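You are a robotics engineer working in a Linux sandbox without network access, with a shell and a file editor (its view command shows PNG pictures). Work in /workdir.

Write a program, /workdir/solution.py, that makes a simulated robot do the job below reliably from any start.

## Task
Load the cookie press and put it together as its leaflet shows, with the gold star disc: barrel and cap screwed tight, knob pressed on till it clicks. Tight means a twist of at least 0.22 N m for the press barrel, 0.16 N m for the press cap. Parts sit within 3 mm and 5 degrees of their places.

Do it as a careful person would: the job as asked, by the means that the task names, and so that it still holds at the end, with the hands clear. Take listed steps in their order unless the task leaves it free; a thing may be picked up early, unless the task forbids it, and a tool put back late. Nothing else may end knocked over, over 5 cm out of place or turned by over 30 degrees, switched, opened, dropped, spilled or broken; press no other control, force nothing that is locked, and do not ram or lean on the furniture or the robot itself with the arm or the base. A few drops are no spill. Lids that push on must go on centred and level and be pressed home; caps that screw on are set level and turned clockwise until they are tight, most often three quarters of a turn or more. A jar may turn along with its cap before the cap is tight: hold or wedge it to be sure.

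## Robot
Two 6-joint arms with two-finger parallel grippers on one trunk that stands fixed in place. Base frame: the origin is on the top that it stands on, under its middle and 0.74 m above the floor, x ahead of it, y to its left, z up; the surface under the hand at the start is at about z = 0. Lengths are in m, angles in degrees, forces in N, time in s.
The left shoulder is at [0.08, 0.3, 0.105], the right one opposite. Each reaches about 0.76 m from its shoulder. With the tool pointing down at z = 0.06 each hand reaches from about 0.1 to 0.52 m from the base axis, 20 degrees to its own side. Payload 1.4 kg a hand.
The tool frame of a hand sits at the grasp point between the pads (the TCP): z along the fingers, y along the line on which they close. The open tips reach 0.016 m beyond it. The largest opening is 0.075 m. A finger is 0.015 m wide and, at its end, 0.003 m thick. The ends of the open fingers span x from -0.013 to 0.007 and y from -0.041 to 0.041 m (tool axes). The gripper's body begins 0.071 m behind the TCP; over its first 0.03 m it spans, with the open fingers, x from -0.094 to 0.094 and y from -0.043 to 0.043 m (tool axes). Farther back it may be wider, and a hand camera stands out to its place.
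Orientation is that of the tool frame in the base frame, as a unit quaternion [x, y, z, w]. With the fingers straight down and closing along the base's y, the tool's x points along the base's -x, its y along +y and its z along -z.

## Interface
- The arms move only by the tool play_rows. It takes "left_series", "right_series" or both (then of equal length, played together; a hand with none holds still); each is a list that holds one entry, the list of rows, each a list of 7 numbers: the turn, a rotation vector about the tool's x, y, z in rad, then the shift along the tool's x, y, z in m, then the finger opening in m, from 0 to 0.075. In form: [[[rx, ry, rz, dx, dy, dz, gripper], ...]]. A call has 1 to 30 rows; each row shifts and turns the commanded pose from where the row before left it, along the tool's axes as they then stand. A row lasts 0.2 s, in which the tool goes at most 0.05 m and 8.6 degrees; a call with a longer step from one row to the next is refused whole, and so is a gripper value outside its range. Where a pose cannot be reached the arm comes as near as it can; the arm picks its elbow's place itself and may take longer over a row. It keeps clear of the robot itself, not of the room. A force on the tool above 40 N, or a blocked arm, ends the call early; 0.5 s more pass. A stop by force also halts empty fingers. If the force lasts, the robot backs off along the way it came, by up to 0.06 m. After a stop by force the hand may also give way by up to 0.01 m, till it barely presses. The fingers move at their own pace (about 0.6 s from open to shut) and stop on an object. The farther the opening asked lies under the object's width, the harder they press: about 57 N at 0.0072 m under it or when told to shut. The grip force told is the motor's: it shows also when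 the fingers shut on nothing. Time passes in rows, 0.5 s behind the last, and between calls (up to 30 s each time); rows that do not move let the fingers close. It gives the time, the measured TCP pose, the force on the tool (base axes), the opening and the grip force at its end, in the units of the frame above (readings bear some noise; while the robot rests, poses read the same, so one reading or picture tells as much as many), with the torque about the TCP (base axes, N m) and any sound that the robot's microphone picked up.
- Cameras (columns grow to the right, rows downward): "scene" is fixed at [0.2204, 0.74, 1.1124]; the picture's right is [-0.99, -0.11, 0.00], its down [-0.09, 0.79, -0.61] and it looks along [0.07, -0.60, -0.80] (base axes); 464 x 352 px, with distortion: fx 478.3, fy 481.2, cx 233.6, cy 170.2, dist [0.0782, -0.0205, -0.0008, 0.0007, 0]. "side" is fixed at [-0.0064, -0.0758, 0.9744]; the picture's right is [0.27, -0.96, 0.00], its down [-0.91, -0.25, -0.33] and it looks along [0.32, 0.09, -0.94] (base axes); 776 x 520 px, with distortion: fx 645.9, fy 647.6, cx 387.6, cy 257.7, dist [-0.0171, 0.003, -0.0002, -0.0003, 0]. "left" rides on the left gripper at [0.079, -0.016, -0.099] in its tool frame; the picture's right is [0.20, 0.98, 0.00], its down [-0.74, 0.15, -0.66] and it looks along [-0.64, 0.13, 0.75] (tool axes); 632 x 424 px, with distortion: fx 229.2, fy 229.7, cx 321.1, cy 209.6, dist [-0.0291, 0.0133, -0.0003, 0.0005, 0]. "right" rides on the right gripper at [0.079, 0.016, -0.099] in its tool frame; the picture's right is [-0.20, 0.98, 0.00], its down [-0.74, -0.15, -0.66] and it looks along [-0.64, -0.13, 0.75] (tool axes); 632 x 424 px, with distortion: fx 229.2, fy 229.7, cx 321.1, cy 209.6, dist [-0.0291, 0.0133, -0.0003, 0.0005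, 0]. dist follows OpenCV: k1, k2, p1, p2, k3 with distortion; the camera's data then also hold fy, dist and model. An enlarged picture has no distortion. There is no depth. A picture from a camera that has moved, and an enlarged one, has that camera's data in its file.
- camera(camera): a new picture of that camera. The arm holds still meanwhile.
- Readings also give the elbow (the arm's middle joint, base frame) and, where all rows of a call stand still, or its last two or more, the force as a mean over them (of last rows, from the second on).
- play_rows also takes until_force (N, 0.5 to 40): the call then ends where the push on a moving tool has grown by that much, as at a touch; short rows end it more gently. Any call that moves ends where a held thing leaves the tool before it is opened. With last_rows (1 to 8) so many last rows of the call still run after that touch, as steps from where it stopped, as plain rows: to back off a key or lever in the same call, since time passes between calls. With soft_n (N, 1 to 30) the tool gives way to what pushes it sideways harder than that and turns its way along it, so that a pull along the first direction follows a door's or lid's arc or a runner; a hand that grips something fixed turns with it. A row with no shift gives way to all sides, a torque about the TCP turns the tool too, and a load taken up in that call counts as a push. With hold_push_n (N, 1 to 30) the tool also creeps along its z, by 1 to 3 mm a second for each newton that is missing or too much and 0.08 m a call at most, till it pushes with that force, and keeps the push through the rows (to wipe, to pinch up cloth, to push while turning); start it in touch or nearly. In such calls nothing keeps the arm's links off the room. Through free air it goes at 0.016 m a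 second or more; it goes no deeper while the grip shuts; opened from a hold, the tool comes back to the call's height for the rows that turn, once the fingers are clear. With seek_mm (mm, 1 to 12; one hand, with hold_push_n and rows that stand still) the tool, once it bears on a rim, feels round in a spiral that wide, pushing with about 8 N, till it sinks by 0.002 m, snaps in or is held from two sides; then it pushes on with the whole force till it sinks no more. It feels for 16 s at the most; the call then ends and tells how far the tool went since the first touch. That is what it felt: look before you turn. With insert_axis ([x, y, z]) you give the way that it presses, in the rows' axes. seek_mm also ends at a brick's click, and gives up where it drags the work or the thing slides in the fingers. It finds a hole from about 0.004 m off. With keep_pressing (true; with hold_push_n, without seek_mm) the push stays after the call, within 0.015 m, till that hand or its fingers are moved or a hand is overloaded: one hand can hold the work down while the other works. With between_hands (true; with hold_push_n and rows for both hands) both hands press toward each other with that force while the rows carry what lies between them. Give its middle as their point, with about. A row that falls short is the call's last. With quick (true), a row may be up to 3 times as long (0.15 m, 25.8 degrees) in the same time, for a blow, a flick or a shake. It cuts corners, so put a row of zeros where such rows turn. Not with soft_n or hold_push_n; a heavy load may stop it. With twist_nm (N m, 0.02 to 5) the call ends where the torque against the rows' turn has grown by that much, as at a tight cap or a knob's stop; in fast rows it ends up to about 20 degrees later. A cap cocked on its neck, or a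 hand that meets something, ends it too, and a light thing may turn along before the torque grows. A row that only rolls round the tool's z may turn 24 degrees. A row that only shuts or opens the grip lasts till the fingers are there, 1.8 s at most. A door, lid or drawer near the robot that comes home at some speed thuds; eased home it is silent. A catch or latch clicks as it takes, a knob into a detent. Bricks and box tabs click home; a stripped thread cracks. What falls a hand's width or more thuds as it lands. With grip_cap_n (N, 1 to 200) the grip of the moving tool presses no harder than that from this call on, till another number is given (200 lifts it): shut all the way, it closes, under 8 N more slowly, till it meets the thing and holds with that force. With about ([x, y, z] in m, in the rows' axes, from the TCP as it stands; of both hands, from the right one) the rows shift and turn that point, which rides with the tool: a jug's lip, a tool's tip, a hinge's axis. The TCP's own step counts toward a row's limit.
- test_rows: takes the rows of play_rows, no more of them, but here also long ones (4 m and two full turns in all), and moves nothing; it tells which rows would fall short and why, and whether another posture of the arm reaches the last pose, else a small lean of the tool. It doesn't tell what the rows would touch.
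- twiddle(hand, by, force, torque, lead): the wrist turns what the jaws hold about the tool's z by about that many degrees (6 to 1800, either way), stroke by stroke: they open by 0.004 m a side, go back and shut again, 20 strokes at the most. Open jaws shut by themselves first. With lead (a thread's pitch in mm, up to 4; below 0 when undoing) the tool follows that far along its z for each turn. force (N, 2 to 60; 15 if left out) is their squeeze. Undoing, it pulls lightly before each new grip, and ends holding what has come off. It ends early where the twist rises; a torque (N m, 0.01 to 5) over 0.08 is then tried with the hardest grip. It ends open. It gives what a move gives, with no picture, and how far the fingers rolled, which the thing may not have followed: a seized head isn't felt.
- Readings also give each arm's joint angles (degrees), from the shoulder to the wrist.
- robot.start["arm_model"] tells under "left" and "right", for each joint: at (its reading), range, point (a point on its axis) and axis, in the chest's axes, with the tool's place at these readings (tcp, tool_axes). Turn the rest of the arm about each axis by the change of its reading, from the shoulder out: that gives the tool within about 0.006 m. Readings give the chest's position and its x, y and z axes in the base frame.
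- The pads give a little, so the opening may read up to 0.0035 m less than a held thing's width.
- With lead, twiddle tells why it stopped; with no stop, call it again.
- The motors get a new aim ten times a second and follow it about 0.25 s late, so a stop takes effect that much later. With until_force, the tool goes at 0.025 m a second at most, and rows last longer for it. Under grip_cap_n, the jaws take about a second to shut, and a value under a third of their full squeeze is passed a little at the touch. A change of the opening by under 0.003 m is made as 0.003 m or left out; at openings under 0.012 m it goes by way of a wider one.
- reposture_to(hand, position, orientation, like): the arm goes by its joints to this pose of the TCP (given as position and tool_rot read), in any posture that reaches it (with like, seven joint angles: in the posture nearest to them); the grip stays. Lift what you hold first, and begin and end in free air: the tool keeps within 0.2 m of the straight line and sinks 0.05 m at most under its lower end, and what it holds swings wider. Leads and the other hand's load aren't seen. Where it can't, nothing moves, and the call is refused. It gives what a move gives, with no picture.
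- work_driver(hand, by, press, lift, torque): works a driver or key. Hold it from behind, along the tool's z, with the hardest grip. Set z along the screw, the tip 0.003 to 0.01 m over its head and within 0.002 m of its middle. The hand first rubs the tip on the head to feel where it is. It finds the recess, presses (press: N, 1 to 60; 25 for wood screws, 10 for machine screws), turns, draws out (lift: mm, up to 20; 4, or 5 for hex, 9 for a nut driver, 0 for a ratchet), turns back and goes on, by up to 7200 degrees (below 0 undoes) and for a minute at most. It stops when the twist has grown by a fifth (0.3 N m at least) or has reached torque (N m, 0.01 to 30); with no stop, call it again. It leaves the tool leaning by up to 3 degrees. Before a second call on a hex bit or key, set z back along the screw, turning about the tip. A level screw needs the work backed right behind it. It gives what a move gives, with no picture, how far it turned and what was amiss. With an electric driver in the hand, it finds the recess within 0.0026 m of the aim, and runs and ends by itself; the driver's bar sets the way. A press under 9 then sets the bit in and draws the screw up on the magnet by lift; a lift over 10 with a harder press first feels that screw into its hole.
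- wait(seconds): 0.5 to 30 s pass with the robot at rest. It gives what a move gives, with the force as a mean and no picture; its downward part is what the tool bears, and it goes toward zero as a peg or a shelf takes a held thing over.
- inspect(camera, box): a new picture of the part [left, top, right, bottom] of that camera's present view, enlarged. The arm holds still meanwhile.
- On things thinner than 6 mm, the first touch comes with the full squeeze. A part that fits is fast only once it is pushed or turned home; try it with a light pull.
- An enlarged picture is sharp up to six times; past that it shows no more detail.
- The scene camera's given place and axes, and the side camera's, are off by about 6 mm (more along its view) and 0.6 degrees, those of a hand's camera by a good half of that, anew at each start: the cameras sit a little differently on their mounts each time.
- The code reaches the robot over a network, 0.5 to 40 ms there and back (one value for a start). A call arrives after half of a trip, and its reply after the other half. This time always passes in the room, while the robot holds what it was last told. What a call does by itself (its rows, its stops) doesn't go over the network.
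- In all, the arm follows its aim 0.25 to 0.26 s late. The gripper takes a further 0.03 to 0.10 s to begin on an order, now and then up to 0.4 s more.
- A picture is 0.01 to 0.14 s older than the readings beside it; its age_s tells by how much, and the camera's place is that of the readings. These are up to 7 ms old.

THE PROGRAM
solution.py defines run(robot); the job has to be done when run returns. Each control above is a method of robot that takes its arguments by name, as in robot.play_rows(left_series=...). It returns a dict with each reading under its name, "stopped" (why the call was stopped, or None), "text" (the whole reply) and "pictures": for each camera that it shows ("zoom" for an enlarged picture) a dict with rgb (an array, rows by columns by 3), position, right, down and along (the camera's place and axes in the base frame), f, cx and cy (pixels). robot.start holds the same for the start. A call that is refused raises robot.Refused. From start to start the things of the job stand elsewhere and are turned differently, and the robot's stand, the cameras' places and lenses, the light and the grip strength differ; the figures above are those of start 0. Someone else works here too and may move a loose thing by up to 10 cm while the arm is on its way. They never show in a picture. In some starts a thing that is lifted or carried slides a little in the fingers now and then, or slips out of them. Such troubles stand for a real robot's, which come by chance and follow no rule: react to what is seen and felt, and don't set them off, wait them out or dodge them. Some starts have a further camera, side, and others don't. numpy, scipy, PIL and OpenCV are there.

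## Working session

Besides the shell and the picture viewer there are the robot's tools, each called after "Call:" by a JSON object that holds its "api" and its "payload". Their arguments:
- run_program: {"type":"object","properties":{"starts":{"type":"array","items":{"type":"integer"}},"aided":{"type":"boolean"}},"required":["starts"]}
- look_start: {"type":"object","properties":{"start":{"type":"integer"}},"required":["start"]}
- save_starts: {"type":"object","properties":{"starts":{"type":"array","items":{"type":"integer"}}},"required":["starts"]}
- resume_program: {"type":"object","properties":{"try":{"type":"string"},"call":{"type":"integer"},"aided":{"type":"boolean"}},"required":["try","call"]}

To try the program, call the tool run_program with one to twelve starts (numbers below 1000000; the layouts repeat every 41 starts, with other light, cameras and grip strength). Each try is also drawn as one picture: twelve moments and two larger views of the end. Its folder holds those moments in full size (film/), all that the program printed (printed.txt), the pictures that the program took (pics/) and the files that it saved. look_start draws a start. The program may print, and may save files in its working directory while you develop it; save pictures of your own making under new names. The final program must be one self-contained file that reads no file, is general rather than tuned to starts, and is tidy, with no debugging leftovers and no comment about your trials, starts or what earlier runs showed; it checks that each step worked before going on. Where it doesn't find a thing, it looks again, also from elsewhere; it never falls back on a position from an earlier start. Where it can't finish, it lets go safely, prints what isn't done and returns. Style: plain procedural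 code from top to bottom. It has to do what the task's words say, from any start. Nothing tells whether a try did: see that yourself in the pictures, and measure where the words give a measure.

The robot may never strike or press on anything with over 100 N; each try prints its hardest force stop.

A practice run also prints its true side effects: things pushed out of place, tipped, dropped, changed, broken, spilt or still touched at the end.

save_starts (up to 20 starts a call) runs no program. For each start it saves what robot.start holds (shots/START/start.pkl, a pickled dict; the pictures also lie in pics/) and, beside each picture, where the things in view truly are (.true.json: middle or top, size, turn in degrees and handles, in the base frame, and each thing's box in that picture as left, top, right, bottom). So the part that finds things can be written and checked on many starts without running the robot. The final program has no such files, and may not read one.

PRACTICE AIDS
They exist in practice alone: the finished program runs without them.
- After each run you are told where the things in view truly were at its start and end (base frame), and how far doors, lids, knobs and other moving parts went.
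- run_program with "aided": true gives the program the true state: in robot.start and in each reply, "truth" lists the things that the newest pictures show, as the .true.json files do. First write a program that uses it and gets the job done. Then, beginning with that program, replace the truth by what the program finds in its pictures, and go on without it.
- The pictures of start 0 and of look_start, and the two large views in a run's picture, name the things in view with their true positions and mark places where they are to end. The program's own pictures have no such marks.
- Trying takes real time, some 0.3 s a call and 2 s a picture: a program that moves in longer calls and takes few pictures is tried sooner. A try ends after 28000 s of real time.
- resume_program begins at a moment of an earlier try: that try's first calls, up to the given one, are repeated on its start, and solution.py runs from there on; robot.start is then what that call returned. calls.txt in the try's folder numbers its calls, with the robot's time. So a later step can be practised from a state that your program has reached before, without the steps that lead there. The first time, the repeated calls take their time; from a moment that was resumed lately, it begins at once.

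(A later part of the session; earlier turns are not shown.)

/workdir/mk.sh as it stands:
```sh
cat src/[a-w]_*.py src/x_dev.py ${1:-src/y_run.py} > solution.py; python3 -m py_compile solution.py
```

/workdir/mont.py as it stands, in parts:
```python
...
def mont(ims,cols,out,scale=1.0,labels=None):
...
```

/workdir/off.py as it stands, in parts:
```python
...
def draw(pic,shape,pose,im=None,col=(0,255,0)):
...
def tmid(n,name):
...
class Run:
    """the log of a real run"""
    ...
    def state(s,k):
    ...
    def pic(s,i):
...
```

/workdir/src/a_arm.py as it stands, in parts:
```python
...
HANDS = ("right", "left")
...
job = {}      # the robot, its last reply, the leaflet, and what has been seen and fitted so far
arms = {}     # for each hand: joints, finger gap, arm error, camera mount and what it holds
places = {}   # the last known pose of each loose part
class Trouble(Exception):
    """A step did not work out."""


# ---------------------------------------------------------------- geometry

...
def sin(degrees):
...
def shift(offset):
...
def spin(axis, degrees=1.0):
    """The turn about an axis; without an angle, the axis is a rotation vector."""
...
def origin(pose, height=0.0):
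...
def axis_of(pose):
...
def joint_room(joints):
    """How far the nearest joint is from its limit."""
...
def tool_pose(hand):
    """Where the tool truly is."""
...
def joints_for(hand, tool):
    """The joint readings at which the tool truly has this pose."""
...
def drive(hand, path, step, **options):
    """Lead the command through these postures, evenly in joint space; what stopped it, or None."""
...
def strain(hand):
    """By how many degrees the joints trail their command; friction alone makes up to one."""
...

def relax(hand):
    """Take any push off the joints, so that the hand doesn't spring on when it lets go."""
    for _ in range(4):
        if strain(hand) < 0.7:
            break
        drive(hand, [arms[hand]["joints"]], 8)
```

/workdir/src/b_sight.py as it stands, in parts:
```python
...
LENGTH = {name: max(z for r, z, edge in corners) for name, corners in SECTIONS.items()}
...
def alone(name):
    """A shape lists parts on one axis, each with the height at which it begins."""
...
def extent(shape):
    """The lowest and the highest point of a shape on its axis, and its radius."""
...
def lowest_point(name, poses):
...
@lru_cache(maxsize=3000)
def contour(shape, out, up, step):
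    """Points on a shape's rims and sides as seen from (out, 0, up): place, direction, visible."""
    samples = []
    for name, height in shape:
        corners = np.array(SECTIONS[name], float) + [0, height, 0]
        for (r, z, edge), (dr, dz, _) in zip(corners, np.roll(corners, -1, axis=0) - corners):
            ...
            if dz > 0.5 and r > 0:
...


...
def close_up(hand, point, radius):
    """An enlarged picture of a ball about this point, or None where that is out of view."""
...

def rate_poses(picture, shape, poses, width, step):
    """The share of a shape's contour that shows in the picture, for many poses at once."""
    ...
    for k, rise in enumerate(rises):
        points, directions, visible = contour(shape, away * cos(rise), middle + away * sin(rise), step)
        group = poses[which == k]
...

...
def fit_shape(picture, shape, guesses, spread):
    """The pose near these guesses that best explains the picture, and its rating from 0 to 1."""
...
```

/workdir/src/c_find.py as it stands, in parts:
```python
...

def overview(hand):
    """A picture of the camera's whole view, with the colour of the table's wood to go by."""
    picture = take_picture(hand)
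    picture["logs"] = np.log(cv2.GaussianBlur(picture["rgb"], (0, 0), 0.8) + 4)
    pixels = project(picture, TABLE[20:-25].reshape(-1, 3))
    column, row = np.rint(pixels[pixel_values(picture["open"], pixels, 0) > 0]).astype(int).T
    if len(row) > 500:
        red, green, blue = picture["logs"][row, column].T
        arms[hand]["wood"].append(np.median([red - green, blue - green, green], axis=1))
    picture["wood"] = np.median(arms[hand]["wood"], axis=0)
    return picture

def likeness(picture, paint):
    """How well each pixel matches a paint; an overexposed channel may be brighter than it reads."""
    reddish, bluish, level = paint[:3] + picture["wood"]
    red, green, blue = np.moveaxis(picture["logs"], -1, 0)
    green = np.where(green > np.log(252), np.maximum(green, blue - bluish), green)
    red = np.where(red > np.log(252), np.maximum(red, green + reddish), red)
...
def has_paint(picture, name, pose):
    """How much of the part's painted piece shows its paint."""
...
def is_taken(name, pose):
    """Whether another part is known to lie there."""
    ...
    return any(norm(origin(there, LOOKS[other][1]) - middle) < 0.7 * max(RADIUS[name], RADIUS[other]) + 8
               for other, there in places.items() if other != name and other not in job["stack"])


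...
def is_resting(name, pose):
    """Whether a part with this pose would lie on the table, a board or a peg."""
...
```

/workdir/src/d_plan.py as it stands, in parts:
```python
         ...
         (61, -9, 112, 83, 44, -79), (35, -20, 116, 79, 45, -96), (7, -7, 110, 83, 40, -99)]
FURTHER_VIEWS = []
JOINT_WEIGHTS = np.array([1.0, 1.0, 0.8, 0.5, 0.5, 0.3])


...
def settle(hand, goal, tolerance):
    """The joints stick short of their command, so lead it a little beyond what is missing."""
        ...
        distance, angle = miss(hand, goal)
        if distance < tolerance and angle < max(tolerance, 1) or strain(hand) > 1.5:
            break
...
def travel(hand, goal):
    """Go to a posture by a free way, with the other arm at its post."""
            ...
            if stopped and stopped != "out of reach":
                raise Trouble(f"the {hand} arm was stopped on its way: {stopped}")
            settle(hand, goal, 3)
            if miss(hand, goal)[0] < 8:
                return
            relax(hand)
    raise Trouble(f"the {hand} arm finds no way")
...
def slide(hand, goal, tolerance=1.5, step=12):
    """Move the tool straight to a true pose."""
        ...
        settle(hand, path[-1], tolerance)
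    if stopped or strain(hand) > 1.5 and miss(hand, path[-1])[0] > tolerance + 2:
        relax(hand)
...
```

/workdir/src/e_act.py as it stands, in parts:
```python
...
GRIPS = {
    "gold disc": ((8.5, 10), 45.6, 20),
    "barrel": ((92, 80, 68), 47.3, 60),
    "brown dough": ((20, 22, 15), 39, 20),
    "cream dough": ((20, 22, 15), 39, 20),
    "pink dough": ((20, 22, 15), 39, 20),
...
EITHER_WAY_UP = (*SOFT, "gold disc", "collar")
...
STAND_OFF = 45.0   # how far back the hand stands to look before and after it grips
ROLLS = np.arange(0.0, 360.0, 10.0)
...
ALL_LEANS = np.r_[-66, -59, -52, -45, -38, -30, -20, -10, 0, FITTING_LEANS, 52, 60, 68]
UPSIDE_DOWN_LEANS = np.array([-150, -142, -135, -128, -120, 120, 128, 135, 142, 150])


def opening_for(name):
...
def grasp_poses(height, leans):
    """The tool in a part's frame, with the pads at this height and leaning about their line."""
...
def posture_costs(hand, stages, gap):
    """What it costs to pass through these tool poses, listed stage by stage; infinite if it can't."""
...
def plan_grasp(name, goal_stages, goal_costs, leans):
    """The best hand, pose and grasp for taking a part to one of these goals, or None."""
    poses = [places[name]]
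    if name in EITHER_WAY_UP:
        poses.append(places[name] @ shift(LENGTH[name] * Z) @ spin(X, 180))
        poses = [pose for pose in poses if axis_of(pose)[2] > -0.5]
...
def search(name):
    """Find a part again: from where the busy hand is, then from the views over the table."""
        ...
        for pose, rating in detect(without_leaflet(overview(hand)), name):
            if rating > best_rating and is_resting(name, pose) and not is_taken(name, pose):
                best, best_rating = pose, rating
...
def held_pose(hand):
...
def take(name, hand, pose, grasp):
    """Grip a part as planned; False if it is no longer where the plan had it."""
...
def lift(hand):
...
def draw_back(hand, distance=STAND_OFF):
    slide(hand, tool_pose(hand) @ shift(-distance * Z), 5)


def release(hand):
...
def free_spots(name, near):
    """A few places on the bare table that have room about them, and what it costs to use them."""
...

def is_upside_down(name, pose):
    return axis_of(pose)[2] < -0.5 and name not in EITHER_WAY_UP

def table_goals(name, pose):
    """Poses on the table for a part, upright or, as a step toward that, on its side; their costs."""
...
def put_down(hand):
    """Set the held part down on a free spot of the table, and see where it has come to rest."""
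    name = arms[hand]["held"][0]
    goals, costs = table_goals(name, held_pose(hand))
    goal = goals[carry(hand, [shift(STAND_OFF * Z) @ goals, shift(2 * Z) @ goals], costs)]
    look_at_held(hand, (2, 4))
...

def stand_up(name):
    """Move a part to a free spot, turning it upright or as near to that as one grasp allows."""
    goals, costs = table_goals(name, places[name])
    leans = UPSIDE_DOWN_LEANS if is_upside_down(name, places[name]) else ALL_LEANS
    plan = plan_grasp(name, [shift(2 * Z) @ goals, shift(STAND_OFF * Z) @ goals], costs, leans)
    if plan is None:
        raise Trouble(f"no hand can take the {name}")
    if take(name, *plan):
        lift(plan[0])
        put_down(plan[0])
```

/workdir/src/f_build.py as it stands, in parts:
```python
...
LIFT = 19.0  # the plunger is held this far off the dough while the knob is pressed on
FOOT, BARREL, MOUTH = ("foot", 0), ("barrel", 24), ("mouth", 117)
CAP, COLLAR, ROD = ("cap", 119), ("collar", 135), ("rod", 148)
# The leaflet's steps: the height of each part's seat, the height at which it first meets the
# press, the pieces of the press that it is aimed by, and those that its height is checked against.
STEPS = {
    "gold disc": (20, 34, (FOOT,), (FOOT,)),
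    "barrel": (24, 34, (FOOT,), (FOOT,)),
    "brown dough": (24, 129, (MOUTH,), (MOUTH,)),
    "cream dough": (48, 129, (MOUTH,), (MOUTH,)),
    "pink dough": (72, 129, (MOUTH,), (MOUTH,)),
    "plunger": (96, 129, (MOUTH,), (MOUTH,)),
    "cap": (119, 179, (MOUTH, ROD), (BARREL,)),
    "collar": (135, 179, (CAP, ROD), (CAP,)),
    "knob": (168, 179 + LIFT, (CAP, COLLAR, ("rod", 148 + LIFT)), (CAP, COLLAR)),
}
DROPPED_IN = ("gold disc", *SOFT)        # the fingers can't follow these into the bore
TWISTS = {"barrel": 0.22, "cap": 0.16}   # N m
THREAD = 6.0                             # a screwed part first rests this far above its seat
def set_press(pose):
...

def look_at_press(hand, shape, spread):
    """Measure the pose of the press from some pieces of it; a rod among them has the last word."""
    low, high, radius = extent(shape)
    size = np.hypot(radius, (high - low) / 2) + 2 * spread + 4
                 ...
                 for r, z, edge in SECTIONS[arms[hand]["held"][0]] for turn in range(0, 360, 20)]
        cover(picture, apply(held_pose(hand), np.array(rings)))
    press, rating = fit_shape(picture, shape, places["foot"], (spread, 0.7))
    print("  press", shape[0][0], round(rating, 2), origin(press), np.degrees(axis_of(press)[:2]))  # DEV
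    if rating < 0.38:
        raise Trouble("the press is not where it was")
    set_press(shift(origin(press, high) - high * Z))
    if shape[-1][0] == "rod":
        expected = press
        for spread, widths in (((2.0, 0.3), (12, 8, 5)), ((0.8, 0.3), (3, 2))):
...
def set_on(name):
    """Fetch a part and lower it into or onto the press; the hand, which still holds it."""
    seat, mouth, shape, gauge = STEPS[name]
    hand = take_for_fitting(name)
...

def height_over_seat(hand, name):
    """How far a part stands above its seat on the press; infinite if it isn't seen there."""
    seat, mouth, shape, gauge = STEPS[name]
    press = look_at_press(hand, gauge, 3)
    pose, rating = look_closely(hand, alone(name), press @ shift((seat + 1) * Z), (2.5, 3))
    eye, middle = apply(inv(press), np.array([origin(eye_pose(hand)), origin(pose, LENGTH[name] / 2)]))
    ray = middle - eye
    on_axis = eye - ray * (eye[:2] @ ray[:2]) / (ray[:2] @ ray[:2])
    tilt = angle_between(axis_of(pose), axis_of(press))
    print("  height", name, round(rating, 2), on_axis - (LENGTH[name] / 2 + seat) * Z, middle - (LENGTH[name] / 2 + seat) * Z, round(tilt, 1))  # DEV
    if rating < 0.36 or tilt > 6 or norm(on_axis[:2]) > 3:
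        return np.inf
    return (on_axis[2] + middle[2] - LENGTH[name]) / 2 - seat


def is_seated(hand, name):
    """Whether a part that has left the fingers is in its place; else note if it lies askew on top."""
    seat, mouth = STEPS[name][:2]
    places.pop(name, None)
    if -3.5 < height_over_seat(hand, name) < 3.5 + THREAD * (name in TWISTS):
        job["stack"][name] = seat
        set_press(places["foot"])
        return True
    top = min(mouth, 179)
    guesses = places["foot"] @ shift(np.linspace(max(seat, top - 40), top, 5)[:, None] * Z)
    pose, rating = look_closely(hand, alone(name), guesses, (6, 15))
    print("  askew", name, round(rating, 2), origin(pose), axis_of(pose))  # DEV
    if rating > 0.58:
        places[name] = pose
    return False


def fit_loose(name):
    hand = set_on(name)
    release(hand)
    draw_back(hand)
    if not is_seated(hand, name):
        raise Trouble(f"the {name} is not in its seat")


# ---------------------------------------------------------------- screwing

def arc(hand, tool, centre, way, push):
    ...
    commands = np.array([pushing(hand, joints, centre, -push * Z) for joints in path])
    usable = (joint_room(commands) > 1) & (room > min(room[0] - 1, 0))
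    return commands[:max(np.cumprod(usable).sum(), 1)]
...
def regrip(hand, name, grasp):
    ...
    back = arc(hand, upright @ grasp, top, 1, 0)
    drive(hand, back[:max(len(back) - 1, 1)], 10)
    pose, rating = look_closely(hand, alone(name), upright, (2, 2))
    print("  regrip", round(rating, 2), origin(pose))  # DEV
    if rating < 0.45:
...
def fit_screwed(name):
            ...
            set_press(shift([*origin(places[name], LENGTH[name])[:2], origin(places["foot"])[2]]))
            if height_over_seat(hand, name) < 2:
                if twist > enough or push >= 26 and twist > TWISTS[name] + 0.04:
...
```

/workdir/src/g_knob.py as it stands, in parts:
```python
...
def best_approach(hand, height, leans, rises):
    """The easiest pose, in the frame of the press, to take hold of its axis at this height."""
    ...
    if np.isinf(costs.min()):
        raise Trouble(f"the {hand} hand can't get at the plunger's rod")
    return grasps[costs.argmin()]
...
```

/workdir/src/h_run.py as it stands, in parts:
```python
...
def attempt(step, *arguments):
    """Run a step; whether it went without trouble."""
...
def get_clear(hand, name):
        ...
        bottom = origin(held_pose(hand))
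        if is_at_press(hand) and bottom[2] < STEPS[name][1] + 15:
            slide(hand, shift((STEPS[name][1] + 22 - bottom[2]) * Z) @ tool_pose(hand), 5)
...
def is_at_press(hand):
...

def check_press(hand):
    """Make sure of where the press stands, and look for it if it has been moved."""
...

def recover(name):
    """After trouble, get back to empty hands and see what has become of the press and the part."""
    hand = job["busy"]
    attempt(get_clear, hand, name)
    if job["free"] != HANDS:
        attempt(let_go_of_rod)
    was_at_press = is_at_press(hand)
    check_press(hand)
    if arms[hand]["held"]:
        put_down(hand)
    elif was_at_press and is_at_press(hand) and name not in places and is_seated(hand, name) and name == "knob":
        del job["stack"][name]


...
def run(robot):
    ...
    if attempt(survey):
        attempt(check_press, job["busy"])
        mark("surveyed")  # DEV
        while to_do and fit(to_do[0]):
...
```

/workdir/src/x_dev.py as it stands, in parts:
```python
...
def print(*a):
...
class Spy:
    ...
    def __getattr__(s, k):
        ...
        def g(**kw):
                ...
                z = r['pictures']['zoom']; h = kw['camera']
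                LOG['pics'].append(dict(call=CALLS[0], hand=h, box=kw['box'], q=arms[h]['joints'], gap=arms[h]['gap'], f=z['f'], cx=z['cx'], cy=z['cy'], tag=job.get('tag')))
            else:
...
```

```bash
cd /workdir; cat > t1.py <<'EOF'
from off import *
r=Run('035_start1'); r.state(1)
for k,p in places.items(): print(k,origin(p),axis_of(p),origin(p,LENGTH[k]/2),tmid(1,k))
print([origin(b) for b in job['boards']])
name='barrel'
poses=places[name]@spin(Z,ROLLS)
for hand in HANDS:
  for height in (92,80,68,55):
    grasps=grasp_poses(height,ALL_LEANS); tools=poses@grasps[:,None]
    picks=posture_costs(hand,[tools,tools@shift(-45*Z),shift(45*Z)@tools],opening_for(name))
    print(hand,height,picks.min(axis=1))
EOF
python3 t1.py
```

```text
cap [ 330.86 -243.74   10.37] [-0. -0.  1.] [ 330.85 -243.77   18.37] [ 331. -245.   18.]
foot [284.11 -93.63   2.16] [0. 0. 1.] [284.11 -93.63  19.16] [310. -78.  17.]
collar [ 392.49 -271.82    8.84] [ 0.01 -0.    1.  ] [ 392.55 -271.85   15.84] [ 395. -274.   17.]
pink dough [320.58 230.82   1.59] [ 0. -0.  1.] [320.6  230.81  13.59] [318. 231.  12.]
brown dough [411.26  10.15  -0.74] [ 0.01 -0.01  1.  ] [411.4   10.06  11.26] [413.   8.  12.]
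cream dough [311.94 159.57  11.68] [0. 0. 1.] [311.94 159.58  23.68] [310. 160.  22.]
barrel [ 250.18 -531.09   23.6 ] [-0.61  0.79 -0.05] [ 218.31 -489.46   20.96] [ 221. -490.   26.]
knob [ 436.94 -372.33   -0.51] [ 0.02 -0.04  1.  ] [ 437.21 -372.93   14.47] [ 439. -374.   15.]
plunger [ 489.08 -267.46    3.64] [0.35 0.   0.94] [ 503.72 -267.31   42.48] [ 502. -268.   45.]
black disc [435.95  81.09  18.78] [ 0.02 -0.01  1.  ] [436.    81.06  20.78] [437.  80.  20.]
silver disc [274.81  84.09  17.02] [ 0.   -0.01  1.  ] [274.81  84.07  19.02] [273.  80.  20.]
gold disc [284.11 -93.63  22.16] [0. 0. 1.] [284.11 -93.63  24.16] [355.  80.  20.]
[array([ 353.43, -279.56,    0.  ]), array([354.56, 121.27,   0.  ])]
right 92 [inf inf inf inf inf inf inf inf inf inf inf inf inf inf inf inf inf inf]
right 80 [inf inf inf inf inf inf inf inf inf inf inf inf inf inf inf inf inf inf]
right 68 [inf inf inf inf inf inf inf inf inf inf inf inf inf inf inf inf inf inf]
right 55 [3.18  inf  inf  inf  inf  inf  inf  inf  inf  inf  inf  inf  inf  inf  inf  inf  inf  inf]
left 92 [inf inf inf inf inf inf inf inf inf inf inf inf inf inf inf inf inf inf]
left 80 [inf inf inf inf inf inf inf inf inf inf inf inf inf inf inf inf inf inf]
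left 68 [inf inf inf inf inf inf inf inf inf inf inf inf inf inf inf inf inf inf]
left 55 [inf inf inf inf inf inf inf inf inf inf inf inf inf inf inf inf inf inf]
```

```bash
cd /workdir; python3 - <<'EOF'
import re
def sub(f,a,b,n=1):
    s=open('src/'+f).read(); assert s.count(a)>=1,(f,a); assert n==0 or s.count(a)==n,(f,a,s.count(a)); open('src/'+f,'w').write(s.replace(a,b))
# command drift
sub('a_arm.py','''def relax(hand):
    """Take any push off the joints, so that the hand doesn't spring on when it lets go."""
    for _ in range(4):
        if strain(hand) < 0.7:
            break
''','''def zero_strain(hand):
    """In free air, what the joints trail by beyond friction is load or drift of the command."""
    trail = arms[hand]["command"] - arms[hand]["joints"]
    arms[hand]["command"] = arms[hand]["joints"] + np.clip(trail, -0.4, 0.4)


def relax(hand):
    """Take any push off the joints, so that the hand doesn't spring on when it lets go."""
    for limit in (0.7, 0.9, 1.3, 1.8):
        if strain(hand) < limit:
            break
''')
sub('d_plan.py','''                raise Trouble(f"the {hand} arm was stopped on its way: {stopped}")
            settle(hand, goal, 3)
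''','''                raise Trouble(f"the {hand} arm was stopped on its way: {stopped}")
            if strain(hand) < BLOCKED:
                zero_strain(hand)
            settle(hand, goal, 3)
''')
sub('d_plan.py','or strain(hand) > 1.5:','or strain(hand) > BLOCKED:')
sub('d_plan.py','if stopped or strain(hand) > 1.5 and miss','if stopped or strain(hand) > BLOCKED and miss')
sub('d_plan.py','''FURTHER_VIEWS = []
''','''FURTHER_VIEWS = []
BLOCKED = 2.5  # a joint that trails its command by more than this has met something
''')
sub('e_act.py','''    slide(hand, tool_pose(hand) @ shift(-distance * Z), 5)
''','''    slide(hand, tool_pose(hand) @ shift(-distance * Z), 5)
    zero_strain(hand)
''')
sub('f_build.py','''    drive(hand, back[:max(len(back) - 1, 1)], 10)
''','''    drive(hand, back[:max(len(back) - 1, 1)], 10)
    zero_strain(hand)
''')
sub('f_build.py','(joint_room(commands) > 1)','(joint_room(commands) > 3)')
# occlusion-aware pieces
sub('b_sight.py','''def contour(shape, out, up, step):
    """Points on a shape's rims and sides as seen from (out, 0, up): place, direction, visible."""
    samples = []
    for name, height in shape:
''','''def contour(shape, out, up, step, pieces=None):
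    """Points on a shape's rims and sides as seen from (out, 0, up): place, direction, visible."""
    samples = []
    for name, height in pieces or shape:
''')
sub('b_sight.py','def rate_poses(picture, shape, poses, width, step):','def rate_poses(picture, shape, poses, width, step, pieces=None):')
sub('b_sight.py','middle + away * sin(rise), step)','middle + away * sin(rise), step, pieces)')
sub('x_dev.py',"tag=job.get('tag')))","tag=job.get('tag'), foot=places.get('foot'), held=arms[h]['held'], by=[f.name for f in traceback.extract_stack()[-7:-1]]))")
EOF
cat > t2.py <<'EOF'
from off import *
def scan(picture,gauge,name,seat,foot):
    part=((name,seat),); shape=gauge+part
    press,rating=fit_shape(picture,shape,foot,(3,0.7))
    rises=np.arange(-8,8.1,0.5); poses=press@shift(rises[:,None]*Z)
    sc=picture['focal']/norm(origin(press,seat)-origin(picture['eye']))
    b,a=(rate_poses(picture,shape,poses,0.5*sc,1.5,p) for p in (gauge,part))
    print(name,'fit %.2f'%rating,origin(press),'gauge %.1f %.2f (med %.2f)'%(rises[b.argmax()],b.max(),np.median(b)),'part %.1f %.2f (med %.2f)'%(rises[a.argmax()],a.max(),np.median(a)))
    return draw(picture,shape,press)
ims=[]
for d,items in (('035_start0',[(173,'gold disc',(348,-5.6)),(434,'barrel',(346,-10)),(473,'brown dough',(344,-10)),(524,'cream dough',(344,-10)),(631,'pink dough',(344,-9)),(676,'plunger',(343,-9)),(856,'cap',(341,-7)),(941,'cap',(334,-4)),(1030,'collar',(332,-1)),(1145,'knob',(333,-1))]),('035_start1',[(166,'gold disc',(311,-77)),(172,'gold disc',(311,-77))]),('035_start2',[(168,'gold disc',(339,22))])):
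    r=Run(d); r.state(0)
    for c,name,xy in items:
      for cc in (c,c+1):
        i=[i for i,l in enumerate(r.pics) if l['call']==cc]
        if i: ims.append(scan(r.pic(i[0]),STEPS[name][3],name,STEPS[name][0],shift([*xy,1])))
mont(ims,6,'my/m.png',0.42)
EOF
python3 t2.py
```

```text
gold disc fit 0.74 [348.82  -5.01   1.58] gauge 0.0 0.78 (med 0.42) part 0.0 0.88 (med 0.53)
gold disc fit 0.70 [348.7   -4.87   1.79] gauge 0.0 0.75 (med 0.41) part 0.5 0.92 (med 0.65)
barrel fit 0.54 [345.07  -8.66   0.27] gauge 0.0 0.62 (med 0.31) part 0.0 0.47 (med 0.34)
barrel fit 0.57 [343.96  -8.47   0.62] gauge 0.5 0.46 (med 0.26) part 0.0 0.53 (med 0.22)
brown dough fit 0.70 [344.9  -10.18  -0.04] gauge 0.0 0.80 (med 0.12) part -8.0 0.35 (med 0.35)
brown dough fit 0.28 [344.04 -10.02   0.78] gauge -5.0 0.35 (med 0.35) part 0.0 0.63 (med 0.27)
cream dough fit 0.68 [344.61 -10.17  -0.14] gauge 0.0 0.84 (med 0.25) part -0.5 0.44 (med 0.31)
cream dough fit 0.52 [342.71  -8.84   1.37] gauge 0.0 0.46 (med 0.32) part 0.0 0.80 (med 0.39)
pink dough fit 0.62 [346.62  -8.99   0.25] gauge 0.0 0.86 (med 0.30) part 0.0 0.47 (med 0.29)
pink dough fit 0.62 [346.16 -10.78   1.55] gauge 0.0 0.64 (med 0.33) part 0.0 0.81 (med 0.33)
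plunger fit 0.64 [344.76  -8.65  -0.02] gauge 0.0 0.88 (med 0.32) part 2.0 0.66 (med 0.47)
plunger fit 0.70 [344.31  -9.34   0.18] gauge 0.0 0.83 (med 0.30) part 2.0 0.61 (med 0.45)
cap fit 0.55 [340.24  -7.45   0.89] gauge 0.0 0.41 (med 0.30) part 0.0 0.77 (med 0.19)
cap fit 0.55 [333.4   -2.97   0.83] gauge 0.0 0.43 (med 0.28) part 0.0 0.74 (med 0.19)
collar fit 0.55 [332.48  -1.67   0.71] gauge 0.0 0.86 (med 0.26) part 0.0 0.43 (med 0.14)
collar fit 0.46 [332.12  -1.16   0.66] gauge 0.0 0.76 (med 0.35) part 0.0 0.45 (med 0.17)
knob fit 0.67 [333.82  -4.43   1.39] gauge 0.0 0.75 (med 0.21) part 0.0 0.62 (med 0.26)
knob fit 0.43 [334.25  -6.34   2.25] gauge 0.0 0.41 (med 0.32) part 0.0 0.84 (med 0.18)
gold disc fit 0.73 [310.5  -77.89   2.16] gauge 0.0 0.78 (med 0.38) part 0.0 0.76 (med 0.41)
gold disc fit 0.71 [310.46 -77.83   2.05] gauge 0.0 0.73 (med 0.40) part 0.5 0.80 (med 0.46)
gold disc fit 0.74 [311.63 -77.29   2.18] gauge 0.0 0.79 (med 0.38) part 0.0 0.75 (med 0.39)
gold disc fit 0.70 [311.56 -77.18   2.31] gauge 0.0 0.74 (med 0.41) part 0.5 0.78 (med 0.44)
gold disc fit 0.79 [339.35  23.13   1.06] gauge 0.0 0.84 (med 0.42) part -0.5 0.84 (med 0.51)
gold disc fit 0.75 [339.18  23.29   1.37] gauge 0.0 0.76 (med 0.40) part -0.5 0.91 (med 0.57)
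```

View /workdir/my/m.png

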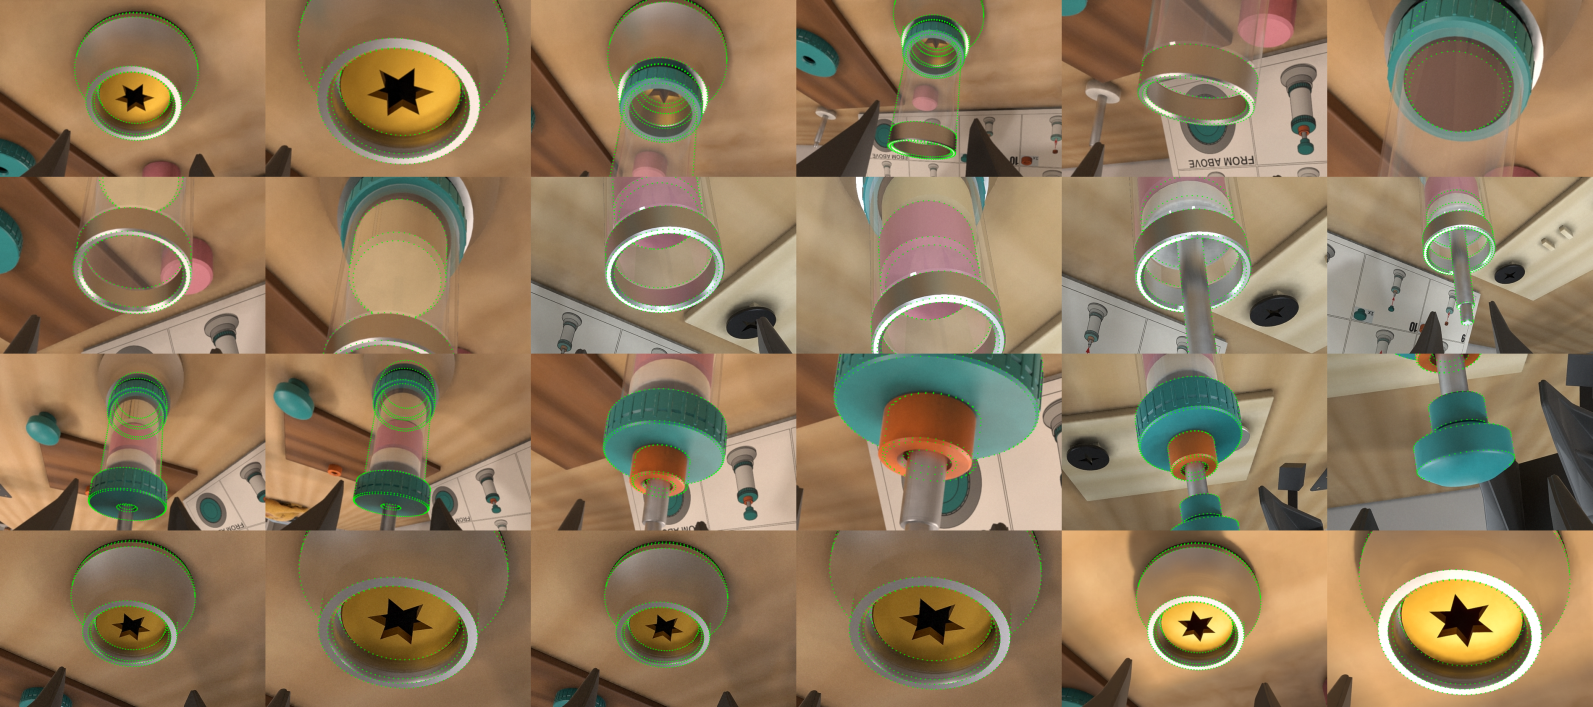

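```bash
cd /workdir; cat > ed.py <<'EOF'
import re
def sub(f,a,b,n=1):
    s=open('src/'+f).read(); assert s.count(a)>=1,(f,a); assert n==0 or s.count(a)==n,(f,a,s.count(a)); open('src/'+f,'w').write(s.replace(a,b))
def fun(f,name,new):
    """replace a whole top-level function"""
    s=open('src/'+f).read(); m=re.search(r'^def %s\(.*?(?=^\S|\Z)'%name,s,re.S|re.M) ; 
    m=re.search(r'^def %s\([^\n]*\n(?:(?:[ \t][^\n]*)?\n)*'%name,s,re.M); assert m,(f,name)
    tail=m.group(0)[len(m.group(0).rstrip('\n')):]
    open('src/'+f,'w').write(s[:m.start()]+((new.strip('\n')+tail) if new.strip() else '')+s[m.end():])
EOF
python3 - <<'EOF'
from ed import *
# paint in any picture
sub('c_find.py','''    picture["logs"] = np.log(cv2.GaussianBlur(picture["rgb"], (0, 0), 0.8) + 4)
''','')
sub('c_find.py','''        red, green, blue = picture["logs"][row, column].T
''','''        red, green, blue = colour_logs(picture)[:, row, column]
''')
sub('c_find.py','''    picture["wood"] = np.median(arms[hand]["wood"], axis=0)
''','')
sub('c_find.py','''def overview(hand):
    """A picture of the camera's whole view, with the colour of the table's wood to go by."""''','''def colour_logs(picture):
    if "logs" not in picture:
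        picture["logs"] = np.log(cv2.GaussianBlur(picture["rgb"], (0, 0), 0.8) + 4)
    return np.moveaxis(picture["logs"], -1, 0)


def overview(hand):
    """A picture of the camera's whole view; it also tells the colour of the table's wood."""''')
sub('c_find.py','''paint[:3] + picture["wood"]
    red, green, blue = np.moveaxis(picture["logs"], -1, 0)
''','''paint[:3] + np.median(arms[picture["hand"]]["wood"], axis=0)
    red, green, blue = colour_logs(picture)
''')
# table goals
sub('e_act.py','''UPSIDE_DOWN_LEANS = np.array([-150, -142, -135, -128, -120, 120, 128, 135, 142, 150])
''','''SIDEWAYS_LEANS = np.outer([-1, 1], [75, 90, 105, 120, 128, 135, 142, 150]).ravel()
''')
fun('e_act.py','is_upside_down','')
fun('e_act.py','table_goals','''
def table_goals(name, pose, upright):
    """Poses for a part on free spots, upright or lying so that it can be stood up next; their costs."""
    spots, costs = free_spots(name, origin(pose))
    tilts = (0,) if upright else (-82, 82, -94, 94) if name == "knob" else (-92, 92)
    turns = np.concatenate([spin(Z, ROLLS[::1 if upright else 2]) @ spin(Y, tilt) for tilt in tilts])
    turns = turns @ shift(-LENGTH[name] / 2 * Z)
    goals = shift(spots)[:, None] @ shift(-lowest_point(name, turns)[:, None] * Z) @ turns
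    costs = costs[:, None] - 10 * axis_of(turns)[:, 2]
    if not upright:
        grasps = spin(Z, [0, 180]) @ grasp_poses(GRIPS[name][0][0], np.array([-52, 52]))[:, None]
        tools = goals @ grasps.reshape(-1, 1, 1, 4, 4)
        costs = costs + np.min([posture_costs(hand, [tools, tools @ shift(-STAND_OFF * Z)], opening_for(name))
                                for hand in job["free"]], axis=(0, 1)).clip(0, 20)
    return goals.reshape(-1, 4, 4), costs.ravel()
''')
sub('e_act.py','''    goals, costs = table_goals(name, held_pose(hand))
''','''    goals, costs = map(np.concatenate, zip(*(table_goals(name, held_pose(hand), upright) for upright in (True, False))))
''')
fun('e_act.py','stand_up','''
def stand_up(name):
    """Move a part to a free spot: upright or, where one grasp can't do that, on its side."""
    for upright, leans in ((True, ALL_LEANS), (False, SIDEWAYS_LEANS)):
        goals, costs = table_goals(name, places[name], upright)
        plan = plan_grasp(name, [shift(2 * Z) @ goals, shift(STAND_OFF * Z) @ goals], costs, leans)
        if plan:
            if take(name, *plan):
                lift(plan[0])
                put_down(plan[0])
            return
    raise Trouble(f"no hand can take the {name}")
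''')
sub('e_act.py','''    poses = [places[name]]
    if name in EITHER_WAY_UP:
        poses.append(places[name] @ shift''','''    poses = [shift(max(-lowest_point(name, places[name]), 0) * Z) @ places[name]]
    if name in EITHER_WAY_UP:
        poses.append(poses[0] @ shift''')
sub('e_act.py','if rating > best_rating and is_resting(name, pose) and not is_taken(name, pose):','if rating > best_rating and is_resting(name, pose) and not is_taken(name, pose):')
sub('c_find.py','''for other, there in places.items() if other != name and other not in job["stack"])''','''for other, there in places.items()
               if other != name and not (name == "foot" and other in job["stack"]))''')
# seat check
s=open('src/f_build.py').read()
a=s.index("# The leaflet's steps"); b=s.index('DROPPED_IN =')
s=s[:a]+'''# The leaflet's steps: the height of each part's seat, the height at which it first meets the
# press, and the pieces of the press that it is aimed by.
STEPS = {
    "gold disc": (20, 34, (FOOT,)),
    "barrel": (24, 34, (FOOT,)),
    "brown dough": (24, 129, (MOUTH,)),
    "cream dough": (48, 129, (MOUTH,)),
    "pink dough": (72, 129, (MOUTH,)),
    "plunger": (96, 129, (MOUTH,)),
    "cap": (119, 179, (MOUTH, ROD)),
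    "collar": (135, 179, (CAP, ROD)),
    "knob": (168, 179 + LIFT, (CAP, COLLAR, ("rod", 148 + LIFT))),
}
'''+s[b:]
s=s.replace('FOOT, BARREL, MOUTH = ("foot", 0), ("barrel", 24), ("mouth", 117)\nCAP, COLLAR, ROD = ("cap", 119), ("collar", 135), ("rod", 148)','FOOT, MOUTH, CAP, COLLAR, ROD = ("foot", 0), ("mouth", 117), ("cap", 119), ("collar", 135), ("rod", 148)')
s=s.replace('seat, mouth, shape, gauge = STEPS[name]','seat, mouth, shape = STEPS[name]')
open('src/f_build.py','w').write(s)
sub('f_build.py','''def look_at_press(hand, shape, spread):
    """Measure the pose of the press from some pieces of it; a rod among them has the last word."""
''','''def picture_of_press(hand, shape, spread):
''')
sub('f_build.py','''np.array(rings)))
    press, rating''','''np.array(rings)))
    return picture


def look_at_press(hand, shape, spread):
    """Measure the pose of the press from some pieces of it; a rod among them has the last word."""
    picture, high = picture_of_press(hand, shape, spread), extent(shape)[1]
    press, rating''')
fun('f_build.py','height_over_seat','''
def height_over_seat(hand, name):
    """How far a part stands above its seat on the press; infinite if it isn't seen there."""
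    part = ((name, STEPS[name][0]),)
    rest = tuple(piece for piece in job["stack"].items() if piece[0] != name)
    picture = picture_of_press(hand, rest + part, 2)
    press = fit_shape(picture, rest + part, places["foot"], (3, 0.7))[0]
    offsets = np.array([(0, y, z) for y in np.arange(-2, 2.1, 0.5) for z in np.arange(-8, 8.1, 0.5)])
    poses, width = press @ shift(offsets), max(picture["focal"] / 300, 1.2)
    below, above = (rate_poses(picture, rest + part, poses, width, 1.5, pieces) for pieces in (rest, part))
    is_painted = has_paint(picture, name, poses[above.argmax()] @ shift(STEPS[name][0] * Z))
    print("  height", name, origin(press), "rest %.2f %.2f" % (below.max(), np.median(below)), offsets[below.argmax()][1:], "part %.2f %.2f" % (above.max(), np.median(above)), offsets[above.argmax()][1:], "paint %.2f" % is_painted)  # DEV
    if above.max() < 0.45 or name == "gold disc" and is_painted < 0.2:
        return np.inf
    return (offsets[above.argmax()] - offsets[below.argmax()])[2]
''')
fun('f_build.py','is_seated','''
def is_seated(hand, name):
    """Whether a part that has left the fingers is in its place; else note if it lies askew on top."""
    seat, mouth = STEPS[name][:2]
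    places.pop(name, None)
    if -4.5 < height_over_seat(hand, name) < 4.5 + THREAD * (name in TWISTS):
        return True
    top = min(mouth, 179)
    guesses = places["foot"] @ shift(np.linspace(max(seat + 8, top - 40), top, 5)[:, None] * Z)
    picture = close_up(hand, origin(guesses[2], LENGTH[name] / 2), LENGTH[name] / 2 + 55)
    if picture:
        pose, rating = fit_shape(picture, alone(name), guesses, (6, 15))
        print("  askew", name, round(rating, 2), origin(pose), axis_of(pose), has_paint(picture, name, pose))  # DEV
        if rating > 0.62 and has_paint(picture, name, pose) > 0.3 and origin(pose)[2] > seat + 6:
            places[name] = pose
    return False


def add_to_press(name):
    job["stack"][name] = STEPS[name][0]
    set_press(places["foot"])
''')
fun('f_build.py','fit_loose','''
def fit_loose(name):
    """Set a part in. If it isn't seen in its seat, it may have ended up elsewhere."""
    hand = set_on(name)
    release(hand)
    draw_back(hand)
    if not is_seated(hand, name) and (name in places or attempt(search, name)):
        raise Trouble(f"the {name} is not in its seat")
    add_to_press(name)
''')
sub('f_build.py','if height_over_seat(hand, name) < 2:','if height_over_seat(hand, name) < 2.6:')
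# recovery
s=open('src/h_run.py').read()
m=re.search(r'def attempt\(.*?return True\n\n\n',s,re.S); open('src/h_run.py','w').write(s.replace(m.group(0),''))
sub('a_arm.py','''    """A step did not work out."""

''','''    """A step did not work out."""


'''+m.group(0)[:-1])
fun('h_run.py','check_press','''
def visit_press(hand):
    """Go and look at the press, and search for it if it has been moved."""
    shape = (CAP,) if "cap" in job["stack"] else (MOUTH,) if "barrel" in job["stack"] else (FOOT,)
    for _ in range(2):
        if "foot" not in places:
            search("foot")
            set_press(places["foot"])
        top = extent(tuple(job["stack"].items()))[1] + 30 * bool(arms[hand]["held"])
        view = best_approach(hand, top + 10, (17, 24, 31, 38), (0,))
        travel(hand, joints_for(hand, places["foot"] @ view @ shift(-STAND_OFF * Z)))
        if attempt(look_at_press, hand, shape, 5):
            return
        del places["foot"]
    raise Trouble("the press is lost from sight")
''')
fun('h_run.py','recover','''
def recover(name):
    """After trouble, get back to empty hands and see what has become of the press and the part."""
    hand = job["busy"]
    attempt(get_clear, hand, name)
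    if job["free"] != HANDS:
        attempt(let_go_of_rod)
    if arms[hand]["held"]:
        attempt(put_down, hand)
    visit_press(hand)
    if name not in places and name != "knob" and not arms[hand]["held"] and is_seated(hand, name):
        add_to_press(name)
''')
sub('h_run.py','''        attempt(check_press, job["busy"])
''','')
sub('h_run.py','''is_at_press(hand) and bottom[2] < STEPS[name][1] + 15:''','''norm((bottom - origin(places["foot"]))[:2]) < 50 and bottom[2] < STEPS[name][1] + 15:''')
fun('h_run.py','is_at_press','')
sub('g_knob.py',"can't get at the plunger's rod","can't get at the press")
EOF
sh mk.sh; cat src/h_run.py
```

```text
# ---------------------------------------------------------------- the job

def get_clear(hand, name):
    """Open the fingers and draw back or, with the part still in them, lift it off the press."""
    relax(hand)
    if arms[hand]["held"] and name not in job["stack"] and attempt(look_at_held, hand, (3, 8)):
        bottom = origin(held_pose(hand))
        if norm((bottom - origin(places["foot"]))[:2]) < 50 and bottom[2] < STEPS[name][1] + 15:
            slide(hand, shift((STEPS[name][1] + 22 - bottom[2]) * Z) @ tool_pose(hand), 5)
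        return
    arms[hand]["held"] = None
    set_fingers(hand, max(opening_for(name), arms[hand]["opening"]))
    if clearance(hand, arms[hand]["joints"], arms[hand]["gap"]) < 20:
        draw_back(hand)


def visit_press(hand):
    """Go and look at the press, and search for it if it has been moved."""
    shape = (CAP,) if "cap" in job["stack"] else (MOUTH,) if "barrel" in job["stack"] else (FOOT,)
    for _ in range(2):
        if "foot" not in places:
            search("foot")
            set_press(places["foot"])
        top = extent(tuple(job["stack"].items()))[1] + 30 * bool(arms[hand]["held"])
        view = best_approach(hand, top + 10, (17, 24, 31, 38), (0,))
        travel(hand, joints_for(hand, places["foot"] @ view @ shift(-STAND_OFF * Z)))
        if attempt(look_at_press, hand, shape, 5):
            return
        del places["foot"]
    raise Trouble("the press is lost from sight")


def recover(name):
    """After trouble, get back to empty hands and see what has become of the press and the part."""
    hand = job["busy"]
    attempt(get_clear, hand, name)
    if job["free"] != HANDS:
        attempt(let_go_of_rod)
    if arms[hand]["held"]:
        attempt(put_down, hand)
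    visit_press(hand)
    if name not in places and name != "knob" and not arms[hand]["held"] and is_seated(hand, name):
        add_to_press(name)


def fit(name):
    """Do one step of the leaflet, trying again after trouble; whether it is done."""
    step = fit_knob if name == "knob" else fit_screwed if name in TWISTS else fit_loose
    for job["failures"] in range(6):
        if not any(arms[hand]["held"] for hand in HANDS) and "foot" in places and attempt(step, name):
            return True
        attempt(recover, name)
        if name in job["stack"] and name not in TWISTS:
            return True
    return False


def park():
    hand = job["busy"]
    if arms[hand]["held"]:
        relax(hand)
        slide(hand, shift((8 - lowest_point(arms[hand]["held"][0], held_pose(hand))) * Z) @ tool_pose(hand), 5)
        release(hand)
    for hand in (hand, other_hand(hand)):
        job["busy"] = hand
        travel(hand, posture(hand, PARKED))
        arms[hand]["post"] = posture(hand, PARKED)


def run(robot):
    begin(robot)
    to_do = list(STEPS)
    if attempt(survey):
        mark("surveyed")  # DEV
        while to_do and fit(to_do[0]):
            mark(to_do[0])  # DEV
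            to_do.pop(0)
    attempt(park)
    print("not done: " + ", ".join(to_do) if to_do else "the cookie press is loaded and put together")
```

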